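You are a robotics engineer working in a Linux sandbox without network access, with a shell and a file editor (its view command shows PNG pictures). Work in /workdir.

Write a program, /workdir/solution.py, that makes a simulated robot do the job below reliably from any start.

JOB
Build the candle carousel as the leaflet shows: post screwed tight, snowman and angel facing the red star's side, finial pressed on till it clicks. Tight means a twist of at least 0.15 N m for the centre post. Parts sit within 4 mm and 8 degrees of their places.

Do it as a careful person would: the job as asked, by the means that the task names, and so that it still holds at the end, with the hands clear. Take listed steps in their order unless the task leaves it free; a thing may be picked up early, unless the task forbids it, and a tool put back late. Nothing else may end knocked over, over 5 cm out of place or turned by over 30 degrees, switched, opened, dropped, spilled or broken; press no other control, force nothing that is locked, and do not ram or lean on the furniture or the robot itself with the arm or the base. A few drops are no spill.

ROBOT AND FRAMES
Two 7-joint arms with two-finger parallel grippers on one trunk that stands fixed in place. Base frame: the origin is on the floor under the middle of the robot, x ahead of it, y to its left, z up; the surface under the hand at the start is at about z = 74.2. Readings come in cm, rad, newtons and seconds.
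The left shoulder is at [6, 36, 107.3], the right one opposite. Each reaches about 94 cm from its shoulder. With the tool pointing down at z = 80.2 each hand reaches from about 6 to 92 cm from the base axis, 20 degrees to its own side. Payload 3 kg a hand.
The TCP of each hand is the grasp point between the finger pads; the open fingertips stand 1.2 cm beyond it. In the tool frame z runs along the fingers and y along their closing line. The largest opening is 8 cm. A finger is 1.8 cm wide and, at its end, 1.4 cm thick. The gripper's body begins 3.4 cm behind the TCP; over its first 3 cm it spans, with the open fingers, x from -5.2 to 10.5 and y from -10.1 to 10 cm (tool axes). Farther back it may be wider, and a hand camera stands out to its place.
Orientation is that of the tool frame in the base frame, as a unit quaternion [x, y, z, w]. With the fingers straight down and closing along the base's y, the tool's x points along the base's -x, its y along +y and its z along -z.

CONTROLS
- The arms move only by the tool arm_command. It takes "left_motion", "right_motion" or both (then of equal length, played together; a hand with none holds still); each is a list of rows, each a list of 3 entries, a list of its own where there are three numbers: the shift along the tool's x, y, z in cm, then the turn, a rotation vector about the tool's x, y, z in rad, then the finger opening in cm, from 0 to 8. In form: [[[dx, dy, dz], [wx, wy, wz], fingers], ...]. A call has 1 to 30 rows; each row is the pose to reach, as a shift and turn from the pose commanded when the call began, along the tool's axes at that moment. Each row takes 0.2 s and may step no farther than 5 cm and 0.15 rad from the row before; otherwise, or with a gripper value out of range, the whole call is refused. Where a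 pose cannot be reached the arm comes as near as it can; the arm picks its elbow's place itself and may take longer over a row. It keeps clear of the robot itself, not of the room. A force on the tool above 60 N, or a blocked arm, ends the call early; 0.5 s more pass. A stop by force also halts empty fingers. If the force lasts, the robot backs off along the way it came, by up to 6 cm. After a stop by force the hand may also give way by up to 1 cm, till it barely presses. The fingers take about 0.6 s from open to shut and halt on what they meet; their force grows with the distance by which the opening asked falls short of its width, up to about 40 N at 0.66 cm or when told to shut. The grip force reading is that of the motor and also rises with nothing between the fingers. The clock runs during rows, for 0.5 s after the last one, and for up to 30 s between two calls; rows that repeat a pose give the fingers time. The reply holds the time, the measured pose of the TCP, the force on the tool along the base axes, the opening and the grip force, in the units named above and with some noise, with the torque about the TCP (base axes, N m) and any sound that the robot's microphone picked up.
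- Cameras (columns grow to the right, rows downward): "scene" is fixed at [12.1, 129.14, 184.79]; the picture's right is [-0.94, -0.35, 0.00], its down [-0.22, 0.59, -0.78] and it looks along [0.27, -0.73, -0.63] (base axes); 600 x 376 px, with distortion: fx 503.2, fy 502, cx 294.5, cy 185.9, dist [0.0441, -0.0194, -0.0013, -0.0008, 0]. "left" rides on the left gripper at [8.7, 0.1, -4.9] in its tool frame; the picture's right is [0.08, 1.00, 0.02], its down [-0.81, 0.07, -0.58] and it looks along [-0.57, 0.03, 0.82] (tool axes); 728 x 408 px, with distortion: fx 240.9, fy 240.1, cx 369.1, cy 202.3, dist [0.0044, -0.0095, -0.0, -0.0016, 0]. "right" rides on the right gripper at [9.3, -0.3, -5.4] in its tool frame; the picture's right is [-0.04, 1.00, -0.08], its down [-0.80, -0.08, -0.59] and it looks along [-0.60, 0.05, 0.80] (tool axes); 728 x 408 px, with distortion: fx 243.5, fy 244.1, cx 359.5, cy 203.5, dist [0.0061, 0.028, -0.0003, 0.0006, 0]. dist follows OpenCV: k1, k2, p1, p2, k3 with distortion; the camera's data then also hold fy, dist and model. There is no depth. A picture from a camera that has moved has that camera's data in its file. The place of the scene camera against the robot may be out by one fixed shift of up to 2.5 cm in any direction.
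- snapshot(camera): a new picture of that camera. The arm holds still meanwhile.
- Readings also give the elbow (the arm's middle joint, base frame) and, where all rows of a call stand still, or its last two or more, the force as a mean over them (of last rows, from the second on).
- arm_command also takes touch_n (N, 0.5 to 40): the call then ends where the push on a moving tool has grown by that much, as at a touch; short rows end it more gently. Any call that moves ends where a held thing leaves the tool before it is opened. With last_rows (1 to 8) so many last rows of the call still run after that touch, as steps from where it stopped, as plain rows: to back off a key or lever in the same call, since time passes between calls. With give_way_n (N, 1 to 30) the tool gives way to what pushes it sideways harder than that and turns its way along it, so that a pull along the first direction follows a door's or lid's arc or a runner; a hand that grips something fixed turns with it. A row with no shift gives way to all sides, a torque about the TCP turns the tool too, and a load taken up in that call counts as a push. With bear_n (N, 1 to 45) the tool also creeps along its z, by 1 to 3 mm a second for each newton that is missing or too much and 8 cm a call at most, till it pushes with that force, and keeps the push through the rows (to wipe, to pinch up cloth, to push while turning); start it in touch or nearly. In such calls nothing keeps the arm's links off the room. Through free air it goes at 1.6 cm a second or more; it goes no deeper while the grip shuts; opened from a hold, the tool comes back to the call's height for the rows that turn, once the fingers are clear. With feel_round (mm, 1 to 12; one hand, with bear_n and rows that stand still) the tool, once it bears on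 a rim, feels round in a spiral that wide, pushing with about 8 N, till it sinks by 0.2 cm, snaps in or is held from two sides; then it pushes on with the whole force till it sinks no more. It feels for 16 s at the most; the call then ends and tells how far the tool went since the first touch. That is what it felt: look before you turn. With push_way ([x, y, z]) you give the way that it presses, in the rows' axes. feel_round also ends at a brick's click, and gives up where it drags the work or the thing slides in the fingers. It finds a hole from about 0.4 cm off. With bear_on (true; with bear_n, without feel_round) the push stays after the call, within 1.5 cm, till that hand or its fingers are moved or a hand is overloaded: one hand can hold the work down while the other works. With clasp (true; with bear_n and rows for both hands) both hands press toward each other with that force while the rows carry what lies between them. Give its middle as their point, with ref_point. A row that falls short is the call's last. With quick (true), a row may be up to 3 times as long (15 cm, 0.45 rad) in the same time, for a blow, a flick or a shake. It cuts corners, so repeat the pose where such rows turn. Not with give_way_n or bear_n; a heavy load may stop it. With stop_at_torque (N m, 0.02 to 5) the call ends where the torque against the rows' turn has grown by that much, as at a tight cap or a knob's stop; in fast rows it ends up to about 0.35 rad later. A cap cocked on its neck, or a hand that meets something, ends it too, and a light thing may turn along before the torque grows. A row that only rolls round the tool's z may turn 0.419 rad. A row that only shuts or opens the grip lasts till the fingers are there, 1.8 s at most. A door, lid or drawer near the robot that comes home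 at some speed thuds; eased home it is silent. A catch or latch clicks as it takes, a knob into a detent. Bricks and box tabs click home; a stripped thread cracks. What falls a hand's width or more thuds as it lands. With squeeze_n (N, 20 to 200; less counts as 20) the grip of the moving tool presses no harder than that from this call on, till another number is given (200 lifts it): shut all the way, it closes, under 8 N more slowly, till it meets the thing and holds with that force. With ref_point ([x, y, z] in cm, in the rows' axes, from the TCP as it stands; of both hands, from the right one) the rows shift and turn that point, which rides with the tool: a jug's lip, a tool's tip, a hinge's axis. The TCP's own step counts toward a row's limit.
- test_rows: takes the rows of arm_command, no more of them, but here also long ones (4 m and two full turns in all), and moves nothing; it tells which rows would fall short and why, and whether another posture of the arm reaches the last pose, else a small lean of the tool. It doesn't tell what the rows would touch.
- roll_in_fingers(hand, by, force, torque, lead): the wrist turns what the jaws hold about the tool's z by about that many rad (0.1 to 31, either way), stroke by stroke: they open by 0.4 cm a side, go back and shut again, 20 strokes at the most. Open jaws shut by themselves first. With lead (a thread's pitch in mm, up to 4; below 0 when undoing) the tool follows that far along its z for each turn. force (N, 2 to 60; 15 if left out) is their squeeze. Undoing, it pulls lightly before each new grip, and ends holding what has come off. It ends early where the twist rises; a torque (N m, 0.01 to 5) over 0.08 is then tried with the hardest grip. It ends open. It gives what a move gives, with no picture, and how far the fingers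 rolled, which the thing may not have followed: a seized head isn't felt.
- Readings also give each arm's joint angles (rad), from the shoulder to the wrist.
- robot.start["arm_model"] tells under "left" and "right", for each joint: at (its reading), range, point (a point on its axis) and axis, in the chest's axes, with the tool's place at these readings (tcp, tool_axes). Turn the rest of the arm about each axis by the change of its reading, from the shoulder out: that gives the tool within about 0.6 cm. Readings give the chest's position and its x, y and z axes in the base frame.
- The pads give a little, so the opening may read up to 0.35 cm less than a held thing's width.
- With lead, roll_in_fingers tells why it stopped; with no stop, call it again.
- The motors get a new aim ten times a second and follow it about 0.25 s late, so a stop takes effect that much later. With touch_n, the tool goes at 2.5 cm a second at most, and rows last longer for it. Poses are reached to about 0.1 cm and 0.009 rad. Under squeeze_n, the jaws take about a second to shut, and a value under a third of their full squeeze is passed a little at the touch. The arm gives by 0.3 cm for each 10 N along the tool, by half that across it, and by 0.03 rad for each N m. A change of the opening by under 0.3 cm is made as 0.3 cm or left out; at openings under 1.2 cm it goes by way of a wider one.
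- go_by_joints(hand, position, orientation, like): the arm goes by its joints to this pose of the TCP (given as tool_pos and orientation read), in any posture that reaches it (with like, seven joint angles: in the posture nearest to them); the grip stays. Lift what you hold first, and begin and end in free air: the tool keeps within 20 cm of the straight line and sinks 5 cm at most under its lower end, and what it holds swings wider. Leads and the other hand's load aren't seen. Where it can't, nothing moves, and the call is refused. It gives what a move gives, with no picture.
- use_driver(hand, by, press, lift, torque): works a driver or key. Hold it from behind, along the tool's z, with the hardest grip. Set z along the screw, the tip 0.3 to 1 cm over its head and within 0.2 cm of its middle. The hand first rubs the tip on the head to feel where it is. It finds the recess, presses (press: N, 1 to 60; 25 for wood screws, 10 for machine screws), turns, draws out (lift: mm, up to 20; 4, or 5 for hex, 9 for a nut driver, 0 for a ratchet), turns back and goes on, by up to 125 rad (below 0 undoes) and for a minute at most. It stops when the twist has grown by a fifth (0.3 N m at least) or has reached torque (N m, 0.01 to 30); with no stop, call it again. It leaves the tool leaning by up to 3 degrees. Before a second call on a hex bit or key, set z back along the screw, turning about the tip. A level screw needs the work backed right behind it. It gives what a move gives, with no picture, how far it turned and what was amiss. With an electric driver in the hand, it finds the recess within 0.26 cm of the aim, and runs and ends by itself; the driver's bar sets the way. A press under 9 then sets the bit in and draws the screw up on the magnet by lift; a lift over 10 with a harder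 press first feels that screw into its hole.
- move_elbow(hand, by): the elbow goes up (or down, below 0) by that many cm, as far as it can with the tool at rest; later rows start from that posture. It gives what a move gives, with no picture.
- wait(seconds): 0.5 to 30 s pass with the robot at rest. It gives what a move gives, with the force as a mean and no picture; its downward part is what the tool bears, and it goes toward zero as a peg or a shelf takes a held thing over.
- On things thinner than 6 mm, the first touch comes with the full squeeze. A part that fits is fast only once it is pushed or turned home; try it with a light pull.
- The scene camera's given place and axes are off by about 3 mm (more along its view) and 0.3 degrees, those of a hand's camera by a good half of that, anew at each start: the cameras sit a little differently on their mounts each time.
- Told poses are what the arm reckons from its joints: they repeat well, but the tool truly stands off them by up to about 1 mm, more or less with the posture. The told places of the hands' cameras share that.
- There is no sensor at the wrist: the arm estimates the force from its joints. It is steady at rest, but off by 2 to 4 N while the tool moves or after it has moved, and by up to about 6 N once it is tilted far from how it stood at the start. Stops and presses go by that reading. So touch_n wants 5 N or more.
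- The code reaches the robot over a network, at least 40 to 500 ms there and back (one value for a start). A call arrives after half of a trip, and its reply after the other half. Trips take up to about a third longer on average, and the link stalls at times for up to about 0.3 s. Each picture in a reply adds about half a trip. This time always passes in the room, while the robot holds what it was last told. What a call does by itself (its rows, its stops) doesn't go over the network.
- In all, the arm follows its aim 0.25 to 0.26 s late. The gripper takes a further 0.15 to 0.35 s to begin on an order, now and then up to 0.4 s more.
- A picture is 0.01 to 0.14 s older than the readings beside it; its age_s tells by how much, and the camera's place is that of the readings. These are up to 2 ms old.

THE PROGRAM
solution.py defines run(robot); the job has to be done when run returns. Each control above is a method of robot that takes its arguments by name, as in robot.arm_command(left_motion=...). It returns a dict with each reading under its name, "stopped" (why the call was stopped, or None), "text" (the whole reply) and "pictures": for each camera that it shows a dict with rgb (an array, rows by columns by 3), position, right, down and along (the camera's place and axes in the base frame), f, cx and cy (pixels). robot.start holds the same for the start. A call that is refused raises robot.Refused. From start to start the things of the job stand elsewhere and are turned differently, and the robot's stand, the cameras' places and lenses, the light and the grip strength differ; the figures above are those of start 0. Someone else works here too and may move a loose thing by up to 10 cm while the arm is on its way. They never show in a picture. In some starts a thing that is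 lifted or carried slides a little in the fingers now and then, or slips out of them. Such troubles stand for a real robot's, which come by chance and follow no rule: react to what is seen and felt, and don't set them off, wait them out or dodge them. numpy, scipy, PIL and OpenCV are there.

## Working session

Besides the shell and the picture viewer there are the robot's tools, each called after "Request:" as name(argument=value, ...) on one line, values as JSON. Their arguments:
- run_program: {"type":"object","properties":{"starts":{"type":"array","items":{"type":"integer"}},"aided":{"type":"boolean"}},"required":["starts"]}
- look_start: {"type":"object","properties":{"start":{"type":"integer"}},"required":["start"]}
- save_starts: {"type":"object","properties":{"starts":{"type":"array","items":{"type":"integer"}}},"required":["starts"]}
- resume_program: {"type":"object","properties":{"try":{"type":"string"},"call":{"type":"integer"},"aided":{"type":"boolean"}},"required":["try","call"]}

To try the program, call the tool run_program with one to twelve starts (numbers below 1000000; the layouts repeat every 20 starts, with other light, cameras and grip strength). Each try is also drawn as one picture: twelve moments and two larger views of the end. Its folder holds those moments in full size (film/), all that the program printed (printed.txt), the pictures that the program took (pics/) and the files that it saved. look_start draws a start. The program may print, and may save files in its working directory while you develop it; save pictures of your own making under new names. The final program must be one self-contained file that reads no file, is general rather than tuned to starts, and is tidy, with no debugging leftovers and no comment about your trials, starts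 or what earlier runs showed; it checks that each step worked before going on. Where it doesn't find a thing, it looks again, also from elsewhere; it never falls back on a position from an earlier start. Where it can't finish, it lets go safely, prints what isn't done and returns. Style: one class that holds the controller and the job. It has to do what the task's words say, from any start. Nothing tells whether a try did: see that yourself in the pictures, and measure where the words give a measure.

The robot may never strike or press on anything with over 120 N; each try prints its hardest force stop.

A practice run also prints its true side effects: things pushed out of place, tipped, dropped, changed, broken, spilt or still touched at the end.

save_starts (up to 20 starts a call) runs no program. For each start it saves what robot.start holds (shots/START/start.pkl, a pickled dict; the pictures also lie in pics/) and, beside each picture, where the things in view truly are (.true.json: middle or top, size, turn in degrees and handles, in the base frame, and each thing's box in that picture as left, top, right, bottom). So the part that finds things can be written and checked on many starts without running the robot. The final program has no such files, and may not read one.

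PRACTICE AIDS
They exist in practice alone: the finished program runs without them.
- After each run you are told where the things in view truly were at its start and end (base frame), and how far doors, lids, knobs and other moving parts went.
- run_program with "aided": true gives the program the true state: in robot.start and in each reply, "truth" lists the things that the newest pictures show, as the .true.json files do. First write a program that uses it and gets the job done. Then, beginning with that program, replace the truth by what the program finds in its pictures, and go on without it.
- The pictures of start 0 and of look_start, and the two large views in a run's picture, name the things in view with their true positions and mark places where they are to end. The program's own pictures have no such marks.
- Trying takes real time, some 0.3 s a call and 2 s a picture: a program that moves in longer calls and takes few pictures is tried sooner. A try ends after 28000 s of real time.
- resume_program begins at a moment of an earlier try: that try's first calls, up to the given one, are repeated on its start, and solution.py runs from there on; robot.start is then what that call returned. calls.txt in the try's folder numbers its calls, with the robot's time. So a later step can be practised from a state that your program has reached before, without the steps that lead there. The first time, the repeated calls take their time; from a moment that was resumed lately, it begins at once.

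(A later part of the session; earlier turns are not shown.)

```bash
cd /workdir && cat src/15_arm.py src/20_vision.py
```

```text
def hand_boxes(opening, lens):
    """The hand as boxes in the tool frame (low corner, high corner); the first six are the fingers."""
    w, (x, y, z) = opening / 2, lens
    finger = [((-0.9, w, -0.6), (0.9, w + 1.45, 1.2)), ((-1.0, w + 0.25, -1.8), (1.0, w + 2.1, -0.6)),
              ((-1.05, w + 0.6, -3.4), (1.05, w + 2.7, -1.8))]
    mirrored = [((a[0], -b[1], a[2]), (b[0], -a[1], b[2])) for a, b in finger]
    body = [((-2.3, -10.3, -7), (2.3, 10.3, -3.4)), ((-3.2, -10.3, -11), (3.2, 10.3, -7)),
            ((-5.3, -1.9, -8.3), (0, 1.9, -4.2)), ((x - 1.7, y - 1.9, z - 3.3), (x + 2.5, y + 1.9, z + 0.8)),
            ((2, -1.3, -10.4), (x, 1.3, -6)), ((-4.6, -9.6, -16), (4.6, 9.6, -10.7))]
    return np.array(finger + mirrored + body)


def corners(boxes):
    picks = np.array(list(itertools.product((0, 1), repeat=3)))
    return boxes[:, picks, [0, 1, 2]]


def box_gaps(points, boxes):
    """The distance from each point to the nearest box, below zero inside."""
    best = np.full(points.shape[:-1], np.inf, np.float32)
    xyz = np.ascontiguousarray(np.moveaxis(points, -1, 0), np.float32)
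    for low, high in boxes.astype(np.float32):
        x, y, z = (np.abs(xyz[k] - (low[k] + high[k]) / 2) - (high[k] - low[k]) / 2 for k in range(3))
        outside = np.sqrt(np.maximum(x, 0) ** 2 + np.maximum(y, 0) ** 2 + np.maximum(z, 0) ** 2)
        best = np.minimum(best, outside + np.minimum(np.maximum(np.maximum(x, y), z), 0))
    return best


def new_arm(start, hand):
    model, chest, origin = start["arm_model"][hand], np.array(start["chest axes"]), np.array(start["chest position"])
    return SimpleNamespace(side=SIDE[hand], at=np.array(model["at"]), limits=np.array(model["range"]).T,
                           points=model["point"] @ chest + origin, axes=unit(model["axis"] @ chest),
                           tcp=model["tcp"] @ chest + origin, rot=(model["tool_axes"] @ chest).T)


def forward(arm, angles):
    """For rows of joint angles: the tool's places and rotations, and the joints' places and axes."""
    rot, shift = np.tile(np.eye(3), (len(angles), 1, 1)), np.zeros((len(angles), 3))
    points, axes = [], []
    for point, axis, change in zip(arm.points, arm.axes, (angles - arm.at).T):
        points.append(rot @ point + shift)
        axes.append(rot @ axis)
        rot = rot @ turn(np.outer(change, axis))
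        shift = points[-1] - rot @ point
    return rot @ arm.tcp + shift, rot @ arm.rot, np.stack(points, 1), np.stack(axes, 1)


def postures(arm, places, rots):
    """Elbow-up joint angles for these tool poses, and their room to the joint limits (below zero: out of reach)."""
    azimuth = heading(places - 20.7 * rots[:, :, 2] - arm.points[0])
    twist = np.arctan2(-rots[:, 1, 0] - rots[:, 0, 1], rots[:, 1, 1] - rots[:, 0, 0])
    angles = np.tile([0, 0.2, 0, 2.0, 0, 0.9, 0], (len(places), 1))
    angles[:, 0] = -arm.side * azimuth
    angles[:, 6] = wrapped(arm.side * (twist - azimuth) + np.pi / 4) - np.pi / 4
    low, high = arm.limits
    for remaining in range(40, 0, -1):
        place, rot, points, axes = forward(arm, angles)
        slope = np.concatenate([np.cross(axes, place[:, None] - points) / 30, axes], 2)
        error = np.c_[(places - place) / 30, Rotation.from_matrix(rots @ rot.transpose(0, 2, 1)).as_rotvec()]
        wish = 0.8 * ((low + 0.5 - angles).clip(0) - (angles - high + 0.5).clip(0)) - angles * [0, 0, 0.25, 0, 0.03, 0, 0]
        wish *= remaining > 6
        rest = error - np.einsum("nj,njk->nk", wish, slope)
        step = wish + (slope @ np.linalg.solve(slope.transpose(0, 2, 1) @ slope + 1e-3 * np.eye(6), rest[..., None]))[..., 0]
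        angles = angles + step / np.maximum(1, np.abs(step).max(1, keepdims=True) / 0.3)
        angles[:, 3] = angles[:, 3].clip(0.6)
    room = np.minimum(angles - low, high - angles).min(1)
    return angles, np.where(np.linalg.norm(error, axis=1) < 0.003, room, -1)


def link_balls(arm, angles):
    """Balls (x, y, z, radius) round the wrist, forearm and elbow, for rows of joint angles."""
    place, rot, points, axes = forward(arm, angles)
    wrist, elbow, back = points[:, 5], points[:, 3], -rot[:, :, 2]
    forearm, sideways = axes[:, 4] * arm.side, axes[:, 5]
    balls = [(place + 19 * back, 5.2), (place + 24 * back, 5.2), ((wrist + points[:, 6]) / 2, 6), (wrist, 6.3)]
    balls += [(wrist + along * forearm + aside * sideways, 6) for along in (0, 7, 14) for aside in (-6, 6)]
    balls += [(wrist + 21 * forearm, 7.5), (wrist + 29 * forearm, 7.5), (elbow, 11)]
    return np.stack([np.c_[centre, np.full(len(angles), radius)] for centre, radius in balls], 1)


def project(view, points):
    c = (points - view.place).astype(np.float32) @ view.axes.T.astype(np.float32)
    depth = np.maximum(c[..., 2], 0.01)
    x, y = np.clip(c[..., 0] / depth, -3, 3), np.clip(c[..., 1] / depth, -3, 3)
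    k1, k2, p1, p2, k3 = view.dist
    r2 = x * x + y * y
    gain = 1 + r2 * (k1 + r2 * (k2 + r2 * k3))
    u = view.fx * (x * gain + 2 * p1 * x * y + p2 * (r2 + 2 * x * x)) + view.cx
    v = view.fy * (y * gain + p1 * (r2 + 2 * y * y) + 2 * p2 * x * y) + view.cy
    return np.stack([np.where(r2 < view.field, u, -99), v], -1).astype(np.float32)


def pick_up(image, pixels):
    """The image's values at these pixels, zero outside it."""
    flat = pixels.reshape(-1, 2)
    grid = np.pad(flat, ((0, 1024 - len(flat) % 1024), (0, 0))).reshape(-1, 1024, 2)
    values = cv2.remap(image, grid, None, cv2.INTER_LINEAR)
    return values.reshape(-1, *image.shape[2:])[:len(flat)].reshape(pixels.shape[:-1] + image.shape[2:])


def exposed(model, points, eye):
    """Which points of a model its own body doesn't hide from the eye."""
    way = points[:, None] + unit(eye - points)[:, None] * np.geomspace(0.15, 7, 16)[:, None]
    radius = np.interp(way[..., 2], model.z, model.r, left=0, right=0)
    return (np.hypot(way[..., 0], way[..., 1]) > radius - 0.05).all(1)


def unhidden(view, points, balls):
    """Which points lie in the picture, behind neither the fingers nor one of the balls."""
    seen = pick_up(view.open, project(view, points)) > 0.99
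    if len(balls):
        way, centres = points - view.place, balls[:, :3] - view.place
        along = unit(way) @ centres.T
        near = (centres ** 2).sum(1) - along ** 2 < balls[:, 3] ** 2
        seen &= ~(near & (along > 0) & (along < np.linalg.norm(way, axis=1)[:, None])).any(1)
    return seen


def outline(thing, view, balls):
    """The points at which a thing shows an edge in this view, the direction across each edge, and its colour."""
    model = MODELS[thing.kind]
    eye = (view.place - thing.foot) @ thing.rot / thing.scale
    skin = np.r_[model.skin, model.marks] if thing.kind == "base" else model.skin
    edges = np.r_[model.edges, model.lines] if thing.faced else model.edges.copy()
    edges[:, 3:6] = np.cross(edges[:, 3:6], unit(eye - edges[:, :3]))
    rows = np.r_[skin[np.abs((unit(eye - skin[:, :3]) * skin[:, 3:6]).sum(1)) < 0.12], edges]
    rows = rows[exposed(model, rows[:, :3], eye) & (np.linalg.norm(rows[:, 3:6], axis=1) > 0.4)]
    rows = rows[unhidden(view, on(thing, rows[:, :3]), balls)]
    cells = np.round(unit(rows[:, :3] - eye) * np.linalg.norm(eye) / 0.2) @ (1, 1e3, 1e6)
    rows = rows[np.unique(cells, return_index=True)[1]]
    return on(thing, rows[:, :3]), unit(rows[:, 3:6]) @ thing.rot.T, rows[:, 6].astype(int)


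def edge_offsets(view, points, across, colours, reach):
    """How far across each point the picture shows its edge, how sure that is (0 to 1), and a pixel's size there."""
    centre = project(view, points)
    way = (project(view, points + 0.1 * across) - centre) * 10
    pixel = 1 / np.linalg.norm(way, axis=1).clip(1, 200)
    width, steps = np.maximum(reach, pixel), np.linspace(-2.5, 2.5, 27, dtype=np.float32)
    spots = centre[:, None] + way[:, None] * (width[:, None] * steps)[..., None]
    half = (way * np.maximum(0.9 * pixel, 0.15 * width)[:, None])[:, None]
    front, back = pick_up(view.tones, spots + half), pick_up(view.tones, spots - half)
    strength = np.linalg.norm(front - back, axis=2) / ((front + back)[..., 0].mean(1, keepdims=True) / 2 + 12)
    (ahead, seen), (behind, also) = (share_in(view, spots + 2.5 * side, colours[:, None]) for side in (half, -half))
    strength *= seen * also * np.exp(-steps ** 2 / 8) * (0.35 + 0.65 * np.minimum(1, 2.5 * np.abs(ahead - behind)))
    peak = strength.max(1, keepdims=True) + 1e-6
    weight = (strength / peak) ** 6 + 1e-9
    offset = weight @ steps / weight.sum(1)
    sure = peak[:, 0] ** 2 / (peak[:, 0] ** 2 + 0.09 ** 2) * (weight @ np.exp(-steps ** 2 / 2)) / weight.sum(1)
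    return offset * width, sure, pixel


def fit(thing, views, balls, freedom, reaches=(0.3, 0.3, 0.2, 0.15, 0.1, 0.07, 0.05)):
    """Draws a thing's outline onto the edges in the views.

    Each row of freedom is a likely error of the first guess: shift, turn about its middle, and growth.
    """
    thing = SimpleNamespace(**vars(thing))
    used = np.zeros(len(freedom))
    for reach in reaches:
        middle = middle_of(thing)
        matrix, pull = np.eye(len(freedom)), -used
        for view in views:
            points, across, colours = outline(thing, view, balls)
            offset, sure, pixel = edge_offsets(view, points, across, colours, reach)
            arm = points - middle
            slope = np.c_[across, np.cross(arm, across), (arm * across).sum(1)] @ freedom.T
            weighted = slope.T * sure / (pixel ** 2 + 0.07 ** 2)
            matrix, pull = matrix + weighted @ slope, pull + weighted @ offset * 1.2
        amounts = np.linalg.solve(matrix, pull)
        used += amounts
        step = amounts @ freedom
        thing.foot = middle + step[:3] + turn(step[3:6]) @ (thing.foot - middle) * (1 + step[6])
        thing.rot, thing.scale = turn(step[3:6]) @ thing.rot, thing.scale * (1 + step[6])
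    return thing


def remount(view, error):
    """Corrects a view for its camera's mounting error: a shift and a turn in the camera's own axes."""
    view.place = view.place + error[:3] @ view.axes
    view.axes = turn(error[3:]).T @ view.axes


def calibrate(base, views):
    """Fits the base and both cameras' mounting errors to the views; returns the base and the errors."""
    spread = np.r_[1, 1, 1, 0.1, 0.05, np.tile([0.12, 0.12, 0.2, 0.0025, 0.0025, 0.0025], 2)]
    errors = np.zeros((2, 6))
    for reach in (0.3, 0.3, 0.2, 0.2, 0.15, 0.1, 0.1, 0.07, 0.07, 0.07):
        matrix, pull = np.diag(6 / spread ** 2), -6 * np.r_[np.zeros(5), errors.ravel()] / spread ** 2
        for view in views:
            view, k = SimpleNamespace(**vars(view)), list(SIDE).index(view.hand)
            remount(view, errors[k])
            points, across, colours = outline(base, view, [])
            offset, sure, pixel = edge_offsets(view, points, across, colours, reach)
            arm, slope = points - base.foot, np.zeros((len(points), 17))
            slope[:, :5] = np.c_[across, np.cross(arm, across)[:, 2], (arm * across).sum(1)]
            slope[:, 5 + 6 * k:11 + 6 * k] = -np.c_[across @ view.axes.T, np.cross(points - view.place, across) @ view.axes.T]
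            weighted = slope.T * sure / (pixel ** 2 + 0.07 ** 2)
            matrix, pull = matrix + weighted @ slope, pull + weighted @ offset * 1.2
        step = np.linalg.solve(matrix, pull)
        base = thing_at("base", base.foot + step[:3], spun(step[3]) @ base.rot, base.scale * (1 + step[4]))
        errors += step[5:].reshape(2, 6)
    return base, dict(zip(SIDE, errors))


def new_view(picture, hand, tool_place, tool_rot, opening):
    """A hand camera's picture, with its log colours and a mask of what the hand itself doesn't cover."""
    k1, k2, _, _, k3 = dist = [float(k) for k in picture["dist"]]
    r2 = np.linspace(0, 7, 71)
    folded = r2[1 + r2 * (3 * k1 + r2 * (5 * k2 + r2 * 7 * k3)) < 0.4]
    smooth = cv2.GaussianBlur(picture["rgb"].astype(np.float32), (0, 0), 0.7)
    opponents = np.float32([[0.33, 1, 0.5], [0.34, -1, 0.5], [0.33, 0, -1]])
    view = SimpleNamespace(hand=hand, place=np.array(picture["position"], float),
                           axes=np.array([picture["right"], picture["down"], picture["along"]], float),
                           fx=float(picture["f"]), fy=float(picture["fy"]), cx=float(picture["cx"]),
                           cy=float(picture["cy"]), dist=dist, field=min(folded, default=7.0),
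                           tones=smooth @ opponents, shades=np.log(smooth + 12) @ opponents,
                           open=np.zeros(smooth.shape[:2], np.float32))
    view.rgb = picture["rgb"]  # DEV
    view.open[3:-3, 3:-3] = 1
    boxes = hand_boxes(opening, (view.place - tool_place) @ tool_rot)[:7] + [[(-0.15,) * 3, (0.15,) * 3]]
    for box in corners(boxes):
        border = np.linspace(box[:, None], box, 9).reshape(-1, 3)
        pixels = project(view, border @ tool_rot.T + tool_place)
        cv2.fillConvexPoly(view.open, cv2.convexHull(pixels[pixels[:, 0] != -99].astype(np.int32)), 0)
    return view


def shades_at(view, points):
    return pick_up(view.shades, project(view, points[unhidden(view, points, [])]))


def classify(view, palette, table_points):
    """Gives each pixel its shares of the palette's colours; glints within brass count as brass."""
    table = shades_at(view, table_points)
    view.level = np.percentile(table[:, 0] if len(table) > 20 else view.shades[..., 0], 60)
    weights = np.float32([1 / 0.33, 1 / 0.085, 1 / 0.11])
    centres = ((palette + (view.level, 0, 0)) * weights).astype(np.float32)
    likeness = (view.shades * weights) @ centres.T - (centres ** 2).sum(1) / 2
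    shares = np.exp(likeness - likeness.max(2, keepdims=True))
    view.shares = (255 * shares / shares.sum(2, keepdims=True)).astype(np.uint8)
    brass = view.shares[..., COLOURS.index("brass")]
    brass[:] = cv2.morphologyEx(brass.copy(), cv2.MORPH_CLOSE, cv2.getStructuringElement(cv2.MORPH_ELLIPSE, (9, 9)))


def learnt_palette(views, base):
    """The palette as one camera shows it, from the base's paint and the table and boards round it."""
    def shades(points):
        return np.vstack([shades_at(view, points) - (view.level, 0, 0) for view in views])

    marks, palette = MODELS["base"].marks, np.array(list(PALETTE.values()))
    red, green, blue, white = (np.median(shades(on(base, marks[marks[:, 6] == k, :3])), 0) for k in range(4))
    wood = np.median(shades(on(base, np.r_[rays(20) * 2.6, rays(30) * 9.3] + DECK * UP)), 0)
    table = np.median(shades(base.foot + lattice(range(-30, -14, 2), range(-40, 40, 2), [0]).reshape(-1, 3)), 0)
    beside = shades(base.foot + lattice(range(-14, 8), range(-36, 36), [0.9]).reshape(-1, 3))
    board = np.array([-0.5, white[1] - 0.05, white[2] - 0.09])
    board = np.median(np.r_[[board], beside[(np.abs(beside - board) < (0.4, 0.1, 0.13)).all(1)]], 0)
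    palette += board - PALETTE["board"]
    hues = {"red": 0.9 * red + 0.1 * white, "green": green, "blue": 0.8 * blue + 0.2 * white, "wood": wood,
            "brass": wood + (0, 0, 0.33 + max(0, table[2] - wood[2])), "table": table, "shadow": table}
    for name, hue in hues.items():
        palette[COLOURS.index(name), 1:] = hue[1:]
    palette[-2:, 0] = 0, -0.55
    return palette


def share_in(view, pixels, colours):
    """How much of the given colours the view shows at these pixels, and whether it shows them at all."""
    u = (pixels[..., 0] + 0.5).clip(0, view.open.shape[1] - 1).astype(int)
    v = (pixels[..., 1] + 0.5).clip(0, view.open.shape[0] - 1).astype(int)
    return view.shares[v, u, colours] * view.open[v, u] / 255, view.open[v, u]


def share_at(view, points, colours):
    return share_in(view, project(view, points), colours)


def mean_share(views, points, *colours):
    """How much of these colours the views show at each point, on average."""
    total, count = 0, 0.25 * np.sqrt(len(views))
    for view in views:
        share, seen = share_at(view, points[..., None, :], [COLOURS.index(colour) for colour in colours])
        total, count = total + share.sum(-1), count + seen[..., 0]
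    return total / count


def lattice(xs, ys, zs):
    return np.stack(np.meshgrid(xs, ys, zs, indexing="ij"), -1).astype(np.float32)


def paint_match(kind, feet, rots, scale, views):
    """For each pose, how much of the part's paint the views show where it would be, less what shows beside it."""
    paint = MODELS[kind].paint
    colours = paint[:, 6].astype(int)
    points = (rots @ paint[:, :3].T).transpose(0, 2, 1) * np.reshape(scale, (-1, 1, 1)) + feet[:, None]
    beside = points + 0.45 * (rots @ paint[:, 3:6].T).transpose(0, 2, 1)
    total, count = 0, 1e-6
    for view in views:
        cosine = np.einsum("nj,njk->nk", unit(view.place - points.mean(1)), rots) @ paint[:, 3:6].T
        facing, grazing = (cosine - 0.1).clip(0, 0.4), (0.45 - np.abs(cosine)).clip(0)
        facing /= facing.sum(1, keepdims=True) + 3
        share, seen = share_at(view, points, colours)
        total, count = total + (share * facing).sum(1), count + ((seen + 0.05) * facing).sum(1)
        if kind != "base":
            spill = (share_at(view, beside, colours)[0] * grazing).sum(1) / (grazing.sum(1) + 0.1)
            total = total - 0.7 * spill * facing.sum(1)
    return total / count


def edge_match(thing, views, balls):
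    """The share of a thing's outline that lies on an edge in the views."""
    sure = np.concatenate([edge_offsets(view, *outline(thing, view, balls), 0.06)[1] for view in views])
    return sure.sum() / (len(sure) + 20)


def climb(score, starts, spread, rounds=6, count=80):
    """The parameters with the best score, by random steps that shrink, and that score."""
    random, pool = np.random.default_rng(0), np.array(starts, float)
    for k in range(rounds + 1):
        scores = score(pool)
        best = pool[np.argsort(-scores)[:8]]
        steps = random.normal(size=(count, len(spread))) * spread * 0.7 ** k
        pool = np.r_[best, best[random.integers(len(best), size=count)] + steps]
    return best[0], scores.max()


def peaks(values, points, count, least, apart):
    values, points, found = values.ravel(), points.reshape(-1, 3), []
    values, points = values[values > least], points[values > least]
    while len(values) and len(found) < count:
        found.append(points[values.argmax()].astype(float))
        far = np.linalg.norm((points - found[-1]) * (1, 1, 0.4), axis=1) > apart
        values, points = values[far], points[far]
    return found


def find_base(views, heights, scale=None):
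    """The base by its coloured discs and its star, or None."""
    def score(poses):
        return paint_match("base", poses[:, :3], spun(poses[:, 3]), poses[:, 4].clip(0.88, 1.12), views)

    loose = scale is None
    points = lattice(np.arange(25, 95, 0.6), np.arange(-45, 50, 0.6), np.add(heights, DECK))
    blue = ndimage.uniform_filter(mean_share(views, points, "blue"), (3, 3, 1))
    yaws = np.radians(np.arange(0, 360, 8))
    starts = [np.c_[seed - spun(yaws) @ (*PEGS["angel"], DECK), yaws, np.full(len(yaws), scale or 1)]
              for seed in peaks(blue - ndimage.uniform_filter(blue, (13, 13, 1)), points, 12, 0.1, 1.2)]
    if not starts:
        return None
    pose, match = climb(score, np.vstack(starts), [0.5, 0.5, 0.4 * loose, 0.08, 0.03 * loose], 8, 200)
    if match < 0.35:
        return None
    base = thing_at("base", pose[:3], spun(pose[3]), pose[4])
    freedom = np.diag([1, 1, loose, 0, 0, 0.1, 0.05 * loose])
    return fit(base, views, [], freedom, (0.5, 0.5, 0.4, 0.3, 0.3, 0.2, 0.2, 0.1, 0.1))


def freedom_of(thing, shift, tilt, spin=0.0):
    """Likely errors of a part's pose, for fit."""
    turns = np.c_[np.zeros((3, 3)), thing.rot.T * [[tilt], [tilt], [spin]], np.zeros(3)]
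    return np.r_[np.eye(7)[:3] * shift, turns]


def reversed_part(thing):
    key = UP * KEYS[thing.kind][1]
    return thing_at(thing.kind, on(thing, 2 * key), thing.rot @ DOWN, thing.scale)


def rated(thing, views, balls):
    """Marks a part with how well the views bear it out, from 0 to 1."""
    thing.paint = paint_match(thing.kind, thing.foot[None], thing.rot[None], thing.scale, views)[0]
    thing.match = edge_match(thing, views, balls) * np.clip(thing.paint / 0.6, 0, 1.3) ** 0.5
    return thing


def part_near(kind, seed, views, balls, scale, table):
    """The pose of a part, standing or lying with its key colour near the seed, that fits the views best."""
    model, key = MODELS[kind], KEYS[kind][1] * scale

    def poses(rows):
        rots = turn(rows[:, 3:] @ np.eye(3)[:2])
        return rows[:, :3] - rots[:, :, 2] * key, rots

    def score(rows):
        feet, rots = poses(rows)
        rise = rots[:, 2, 2:]
        low = feet[:, 2] + scale * (model.z * rise - model.r * np.sqrt(1.001 - rise ** 2)).min(1) - table
        return paint_match(kind, feet, rots, scale, views) - 0.3 * np.abs(low - low.clip(-0.1, 3))

    upright = [(*seed[:2], table + ground * scale + key, 0, 0) for ground in (0, 0.9, DECK)]
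    lying = [(*(seed + way * slide), -way[1] * tilt, way[0] * tilt)
             for way in rays(20) for slide in (-1.2, 0, 1.2) for tilt in (1.15, 1.57, 2.0)]
    guesses = []
    for starts, tilt in ((upright, 0), (lying, 0.15)):
        row, match = climb(score, starts, [0.35, 0.35, 0.35, tilt, tilt], 5, 50)
        if match > 0.15:
            feet, rots = poses(row[None])
            guess = thing_at(kind, feet[0], rots[0], scale)
            guesses += [(guess, tilt), (reversed_part(guess), tilt)] if tilt else [(guess, 0.01)]
    found = [rated(fit(guess, views, balls, freedom_of(guess, 0.5, tilt)), views, balls) for guess, tilt in guesses]
    return max(found, key=lambda thing: thing.match + 0.02 * stands(thing), default=None)


def best_views(views, point, count=5):
    showing = [view for view in views if unhidden(view, point[None], [])[0]]
    return sorted(showing, key=lambda view: np.linalg.norm(view.place - point) / view.fx)[:count]


def find_parts(kind, count, views, known, scale, table, area=((25, 92), (-55, 68))):
    """Up to so many parts of a kind in the area, apart from the known things; the surest first."""
    levels = np.r_[1.2, 2.2, 3.2, KEYS[kind][1] + np.array([0, 0.9, 2.5])] * scale
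    points = lattice(np.arange(*area[0], 0.5), np.arange(*area[1], 0.5), table + levels)
    blur = np.interp(KEYS[kind][1], MODELS[kind].z, MODELS[kind].r) * 1.2
    share = ndimage.gaussian_filter(mean_share(views, points, KEYS[kind][0]), (blur, blur, 0))
    values = share - 0.8 * ndimage.uniform_filter(share, (15, 15, 1))
    if kind == "snowman":
        values = np.sqrt(values.clip(0) * ndimage.maximum_filter(mean_share(views, points + (0, 0, 1.3), "black"), (19, 19, 11)))
    taken, balls = all_balls([thing for thing in known if thing.kind != "fan"]), screens(known)
    values[values > 0.12] *= ball_gaps(points[values > 0.12], taken) > 0.3
    found = []
    for seed in peaks(values, points, 2 * count + 3, max(0.12, 0.4 * values.max()), 2.2):
        found.append(part_near(kind, seed, best_views(views, seed), balls, scale, table))
    DEBUG[:] = found  # DEV
    chosen = []
    for thing in sorted(filter(None, found), key=lambda thing: -thing.match):
        if thing.match > 0.4 and np.median(ball_gaps(balls_of(thing)[:, :3], np.r_[taken, all_balls(chosen)])) > 0.2:
            chosen.append(thing)
    return chosen[:count]


def with_facing(thing, views, balls):
    """A figure turned about its axis so that its wings, or its nose and buttons, are where the views show them."""
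    model, spins = MODELS[thing.kind], spun(np.radians(np.arange(0, 360, 3)))
    evidence = np.zeros(len(spins))
    for view in views:
        eye = (view.place - thing.foot) @ thing.rot / thing.scale

        def all_round(places):
            local = (np.array(places) @ spins.transpose(0, 2, 1)).reshape(-1, 3)
            seen = exposed(model, local, eye) & unhidden(view, on(thing, local), balls)
            return on(thing, local), seen.reshape(len(spins), -1)

        if thing.kind == "snowman":
            points, seen = all_round(FACE)
            dark = (pick_up(view.shades, project(view, points)) @ (-1, 1, 0.3)).reshape(seen.shape)
            spot = dark - np.maximum(np.roll(dark, 5, 0), np.roll(dark, -5, 0))
            evidence += (np.tanh(spot.clip(0) / 0.3) * seen).sum(1) / len(FACE)
        else:
            points, seen = all_round(model.lines[:, :3])
            along = (model.lines[:, 3:6] @ spins.transpose(0, 2, 1)).reshape(-1, 3) @ thing.rot.T
            colours = np.full(len(points), COLOURS.index("brass"))
            sure = edge_offsets(view, points, unit(np.cross(along, view.place - points)), colours, 0.12)[1]
            evidence += ((sure.reshape(seen.shape) - 0.25) * seen).mean(1)
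            points, seen = all_round(model.marks[:, :3])
            shares = share_at(view, points[:, None], [COLOURS.index(name) for name in ("brass", "blue", "board")])[0]
            evidence += ((shares @ (0.5, -0.5, -0.5)).reshape(seen.shape) * seen).mean(1)
    evidence = ndimage.gaussian_filter1d(np.repeat(evidence, 3), 3, mode="wrap")
    best = evidence.argmax()
    faced = thing_at(thing.kind, thing.foot, thing.rot @ spun(np.radians(best - 1)), thing.scale, True)
    faced.certainty = evidence[best] - np.roll(evidence, -best)[25:-25].max()
    if thing.kind == "angel":
        faced = fit(faced, views, balls, freedom_of(faced, 0.2, 0.01 if stands(thing) else 0.1, 0.15), (0.15, 0.1, 0.07, 0.05, 0.05))
    return faced


def leaflet_points(poses, across, upward, behind=0.0):
    """Points of a leaning leaflet for poses (x, y, z, yaw, width, lean); across and upward run from 0 to 1."""
    _, _, _, yaw, width, lean = poses.T[..., None]
    run = upward * 0.76 * width
    local = np.stack([run * np.cos(lean) + behind, (across - 0.5) * width, run * np.sin(lean) - behind], -1)
    return local @ spun(yaw[:, 0]).transpose(0, 2, 1) + poses[:, None, :3]


def find_leaflet(views, base):
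    """Balls that cover the leaflet, which leans behind the base."""
    run, rim = np.linspace(0.04, 0.96, 14), np.ones(14)

    def border(poses, inset):
        across = np.r_[run, rim * inset, rim * (1 - inset)]
        return mean_share(views, leaflet_points(poses, across, np.r_[rim * inset, run, run]), "white").mean(1)

    starts = [(*(base.foot + (x, y, 0)), yaw, 42, 0.95)
              for x in range(10, 28, 2) for y in range(-16, 17, 3) for yaw in (-0.25, 0, 0.25)]
    pose, _ = climb(lambda poses: sum(border(poses, inset) - border(poses, -inset) for inset in (0.02, 0.06)),
                    starts, [1.2, 1.5, 0, 0.08, 2, 0.03], 8, 100)
    across, upward = np.meshgrid(np.linspace(0.03, 0.97, 17), np.linspace(0.03, 1, 14))
    points = leaflet_points(pose[None], across.ravel(), upward.ravel(), 0.9)[0]
    return np.c_[points, np.full(len(points), 2.0)]


def find_boards(views, cells):
    """A mask of the cells that the grey boards cover."""
    grey = ndimage.binary_opening(mean_share(views, cells, "board") > 0.35, iterations=1)
    labels, count = ndimage.label(ndimage.binary_dilation(grey, iterations=2))
    boards = np.zeros(grey.shape, np.uint8)
    for label in range(1, count + 1):
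        spots = np.argwhere(grey & (labels == label))[:, ::-1]
        box = cv2.minAreaRect(spots.astype(np.float32))
        if len(spots) > 200 and 18 < min(box[1]) and max(box[1]) < 70:
            cv2.fillConvexPoly(boards, np.round(cv2.boxPoints(box)).astype(np.int32), 1)
    return boards > 0


DEBUG = []  # DEV
```

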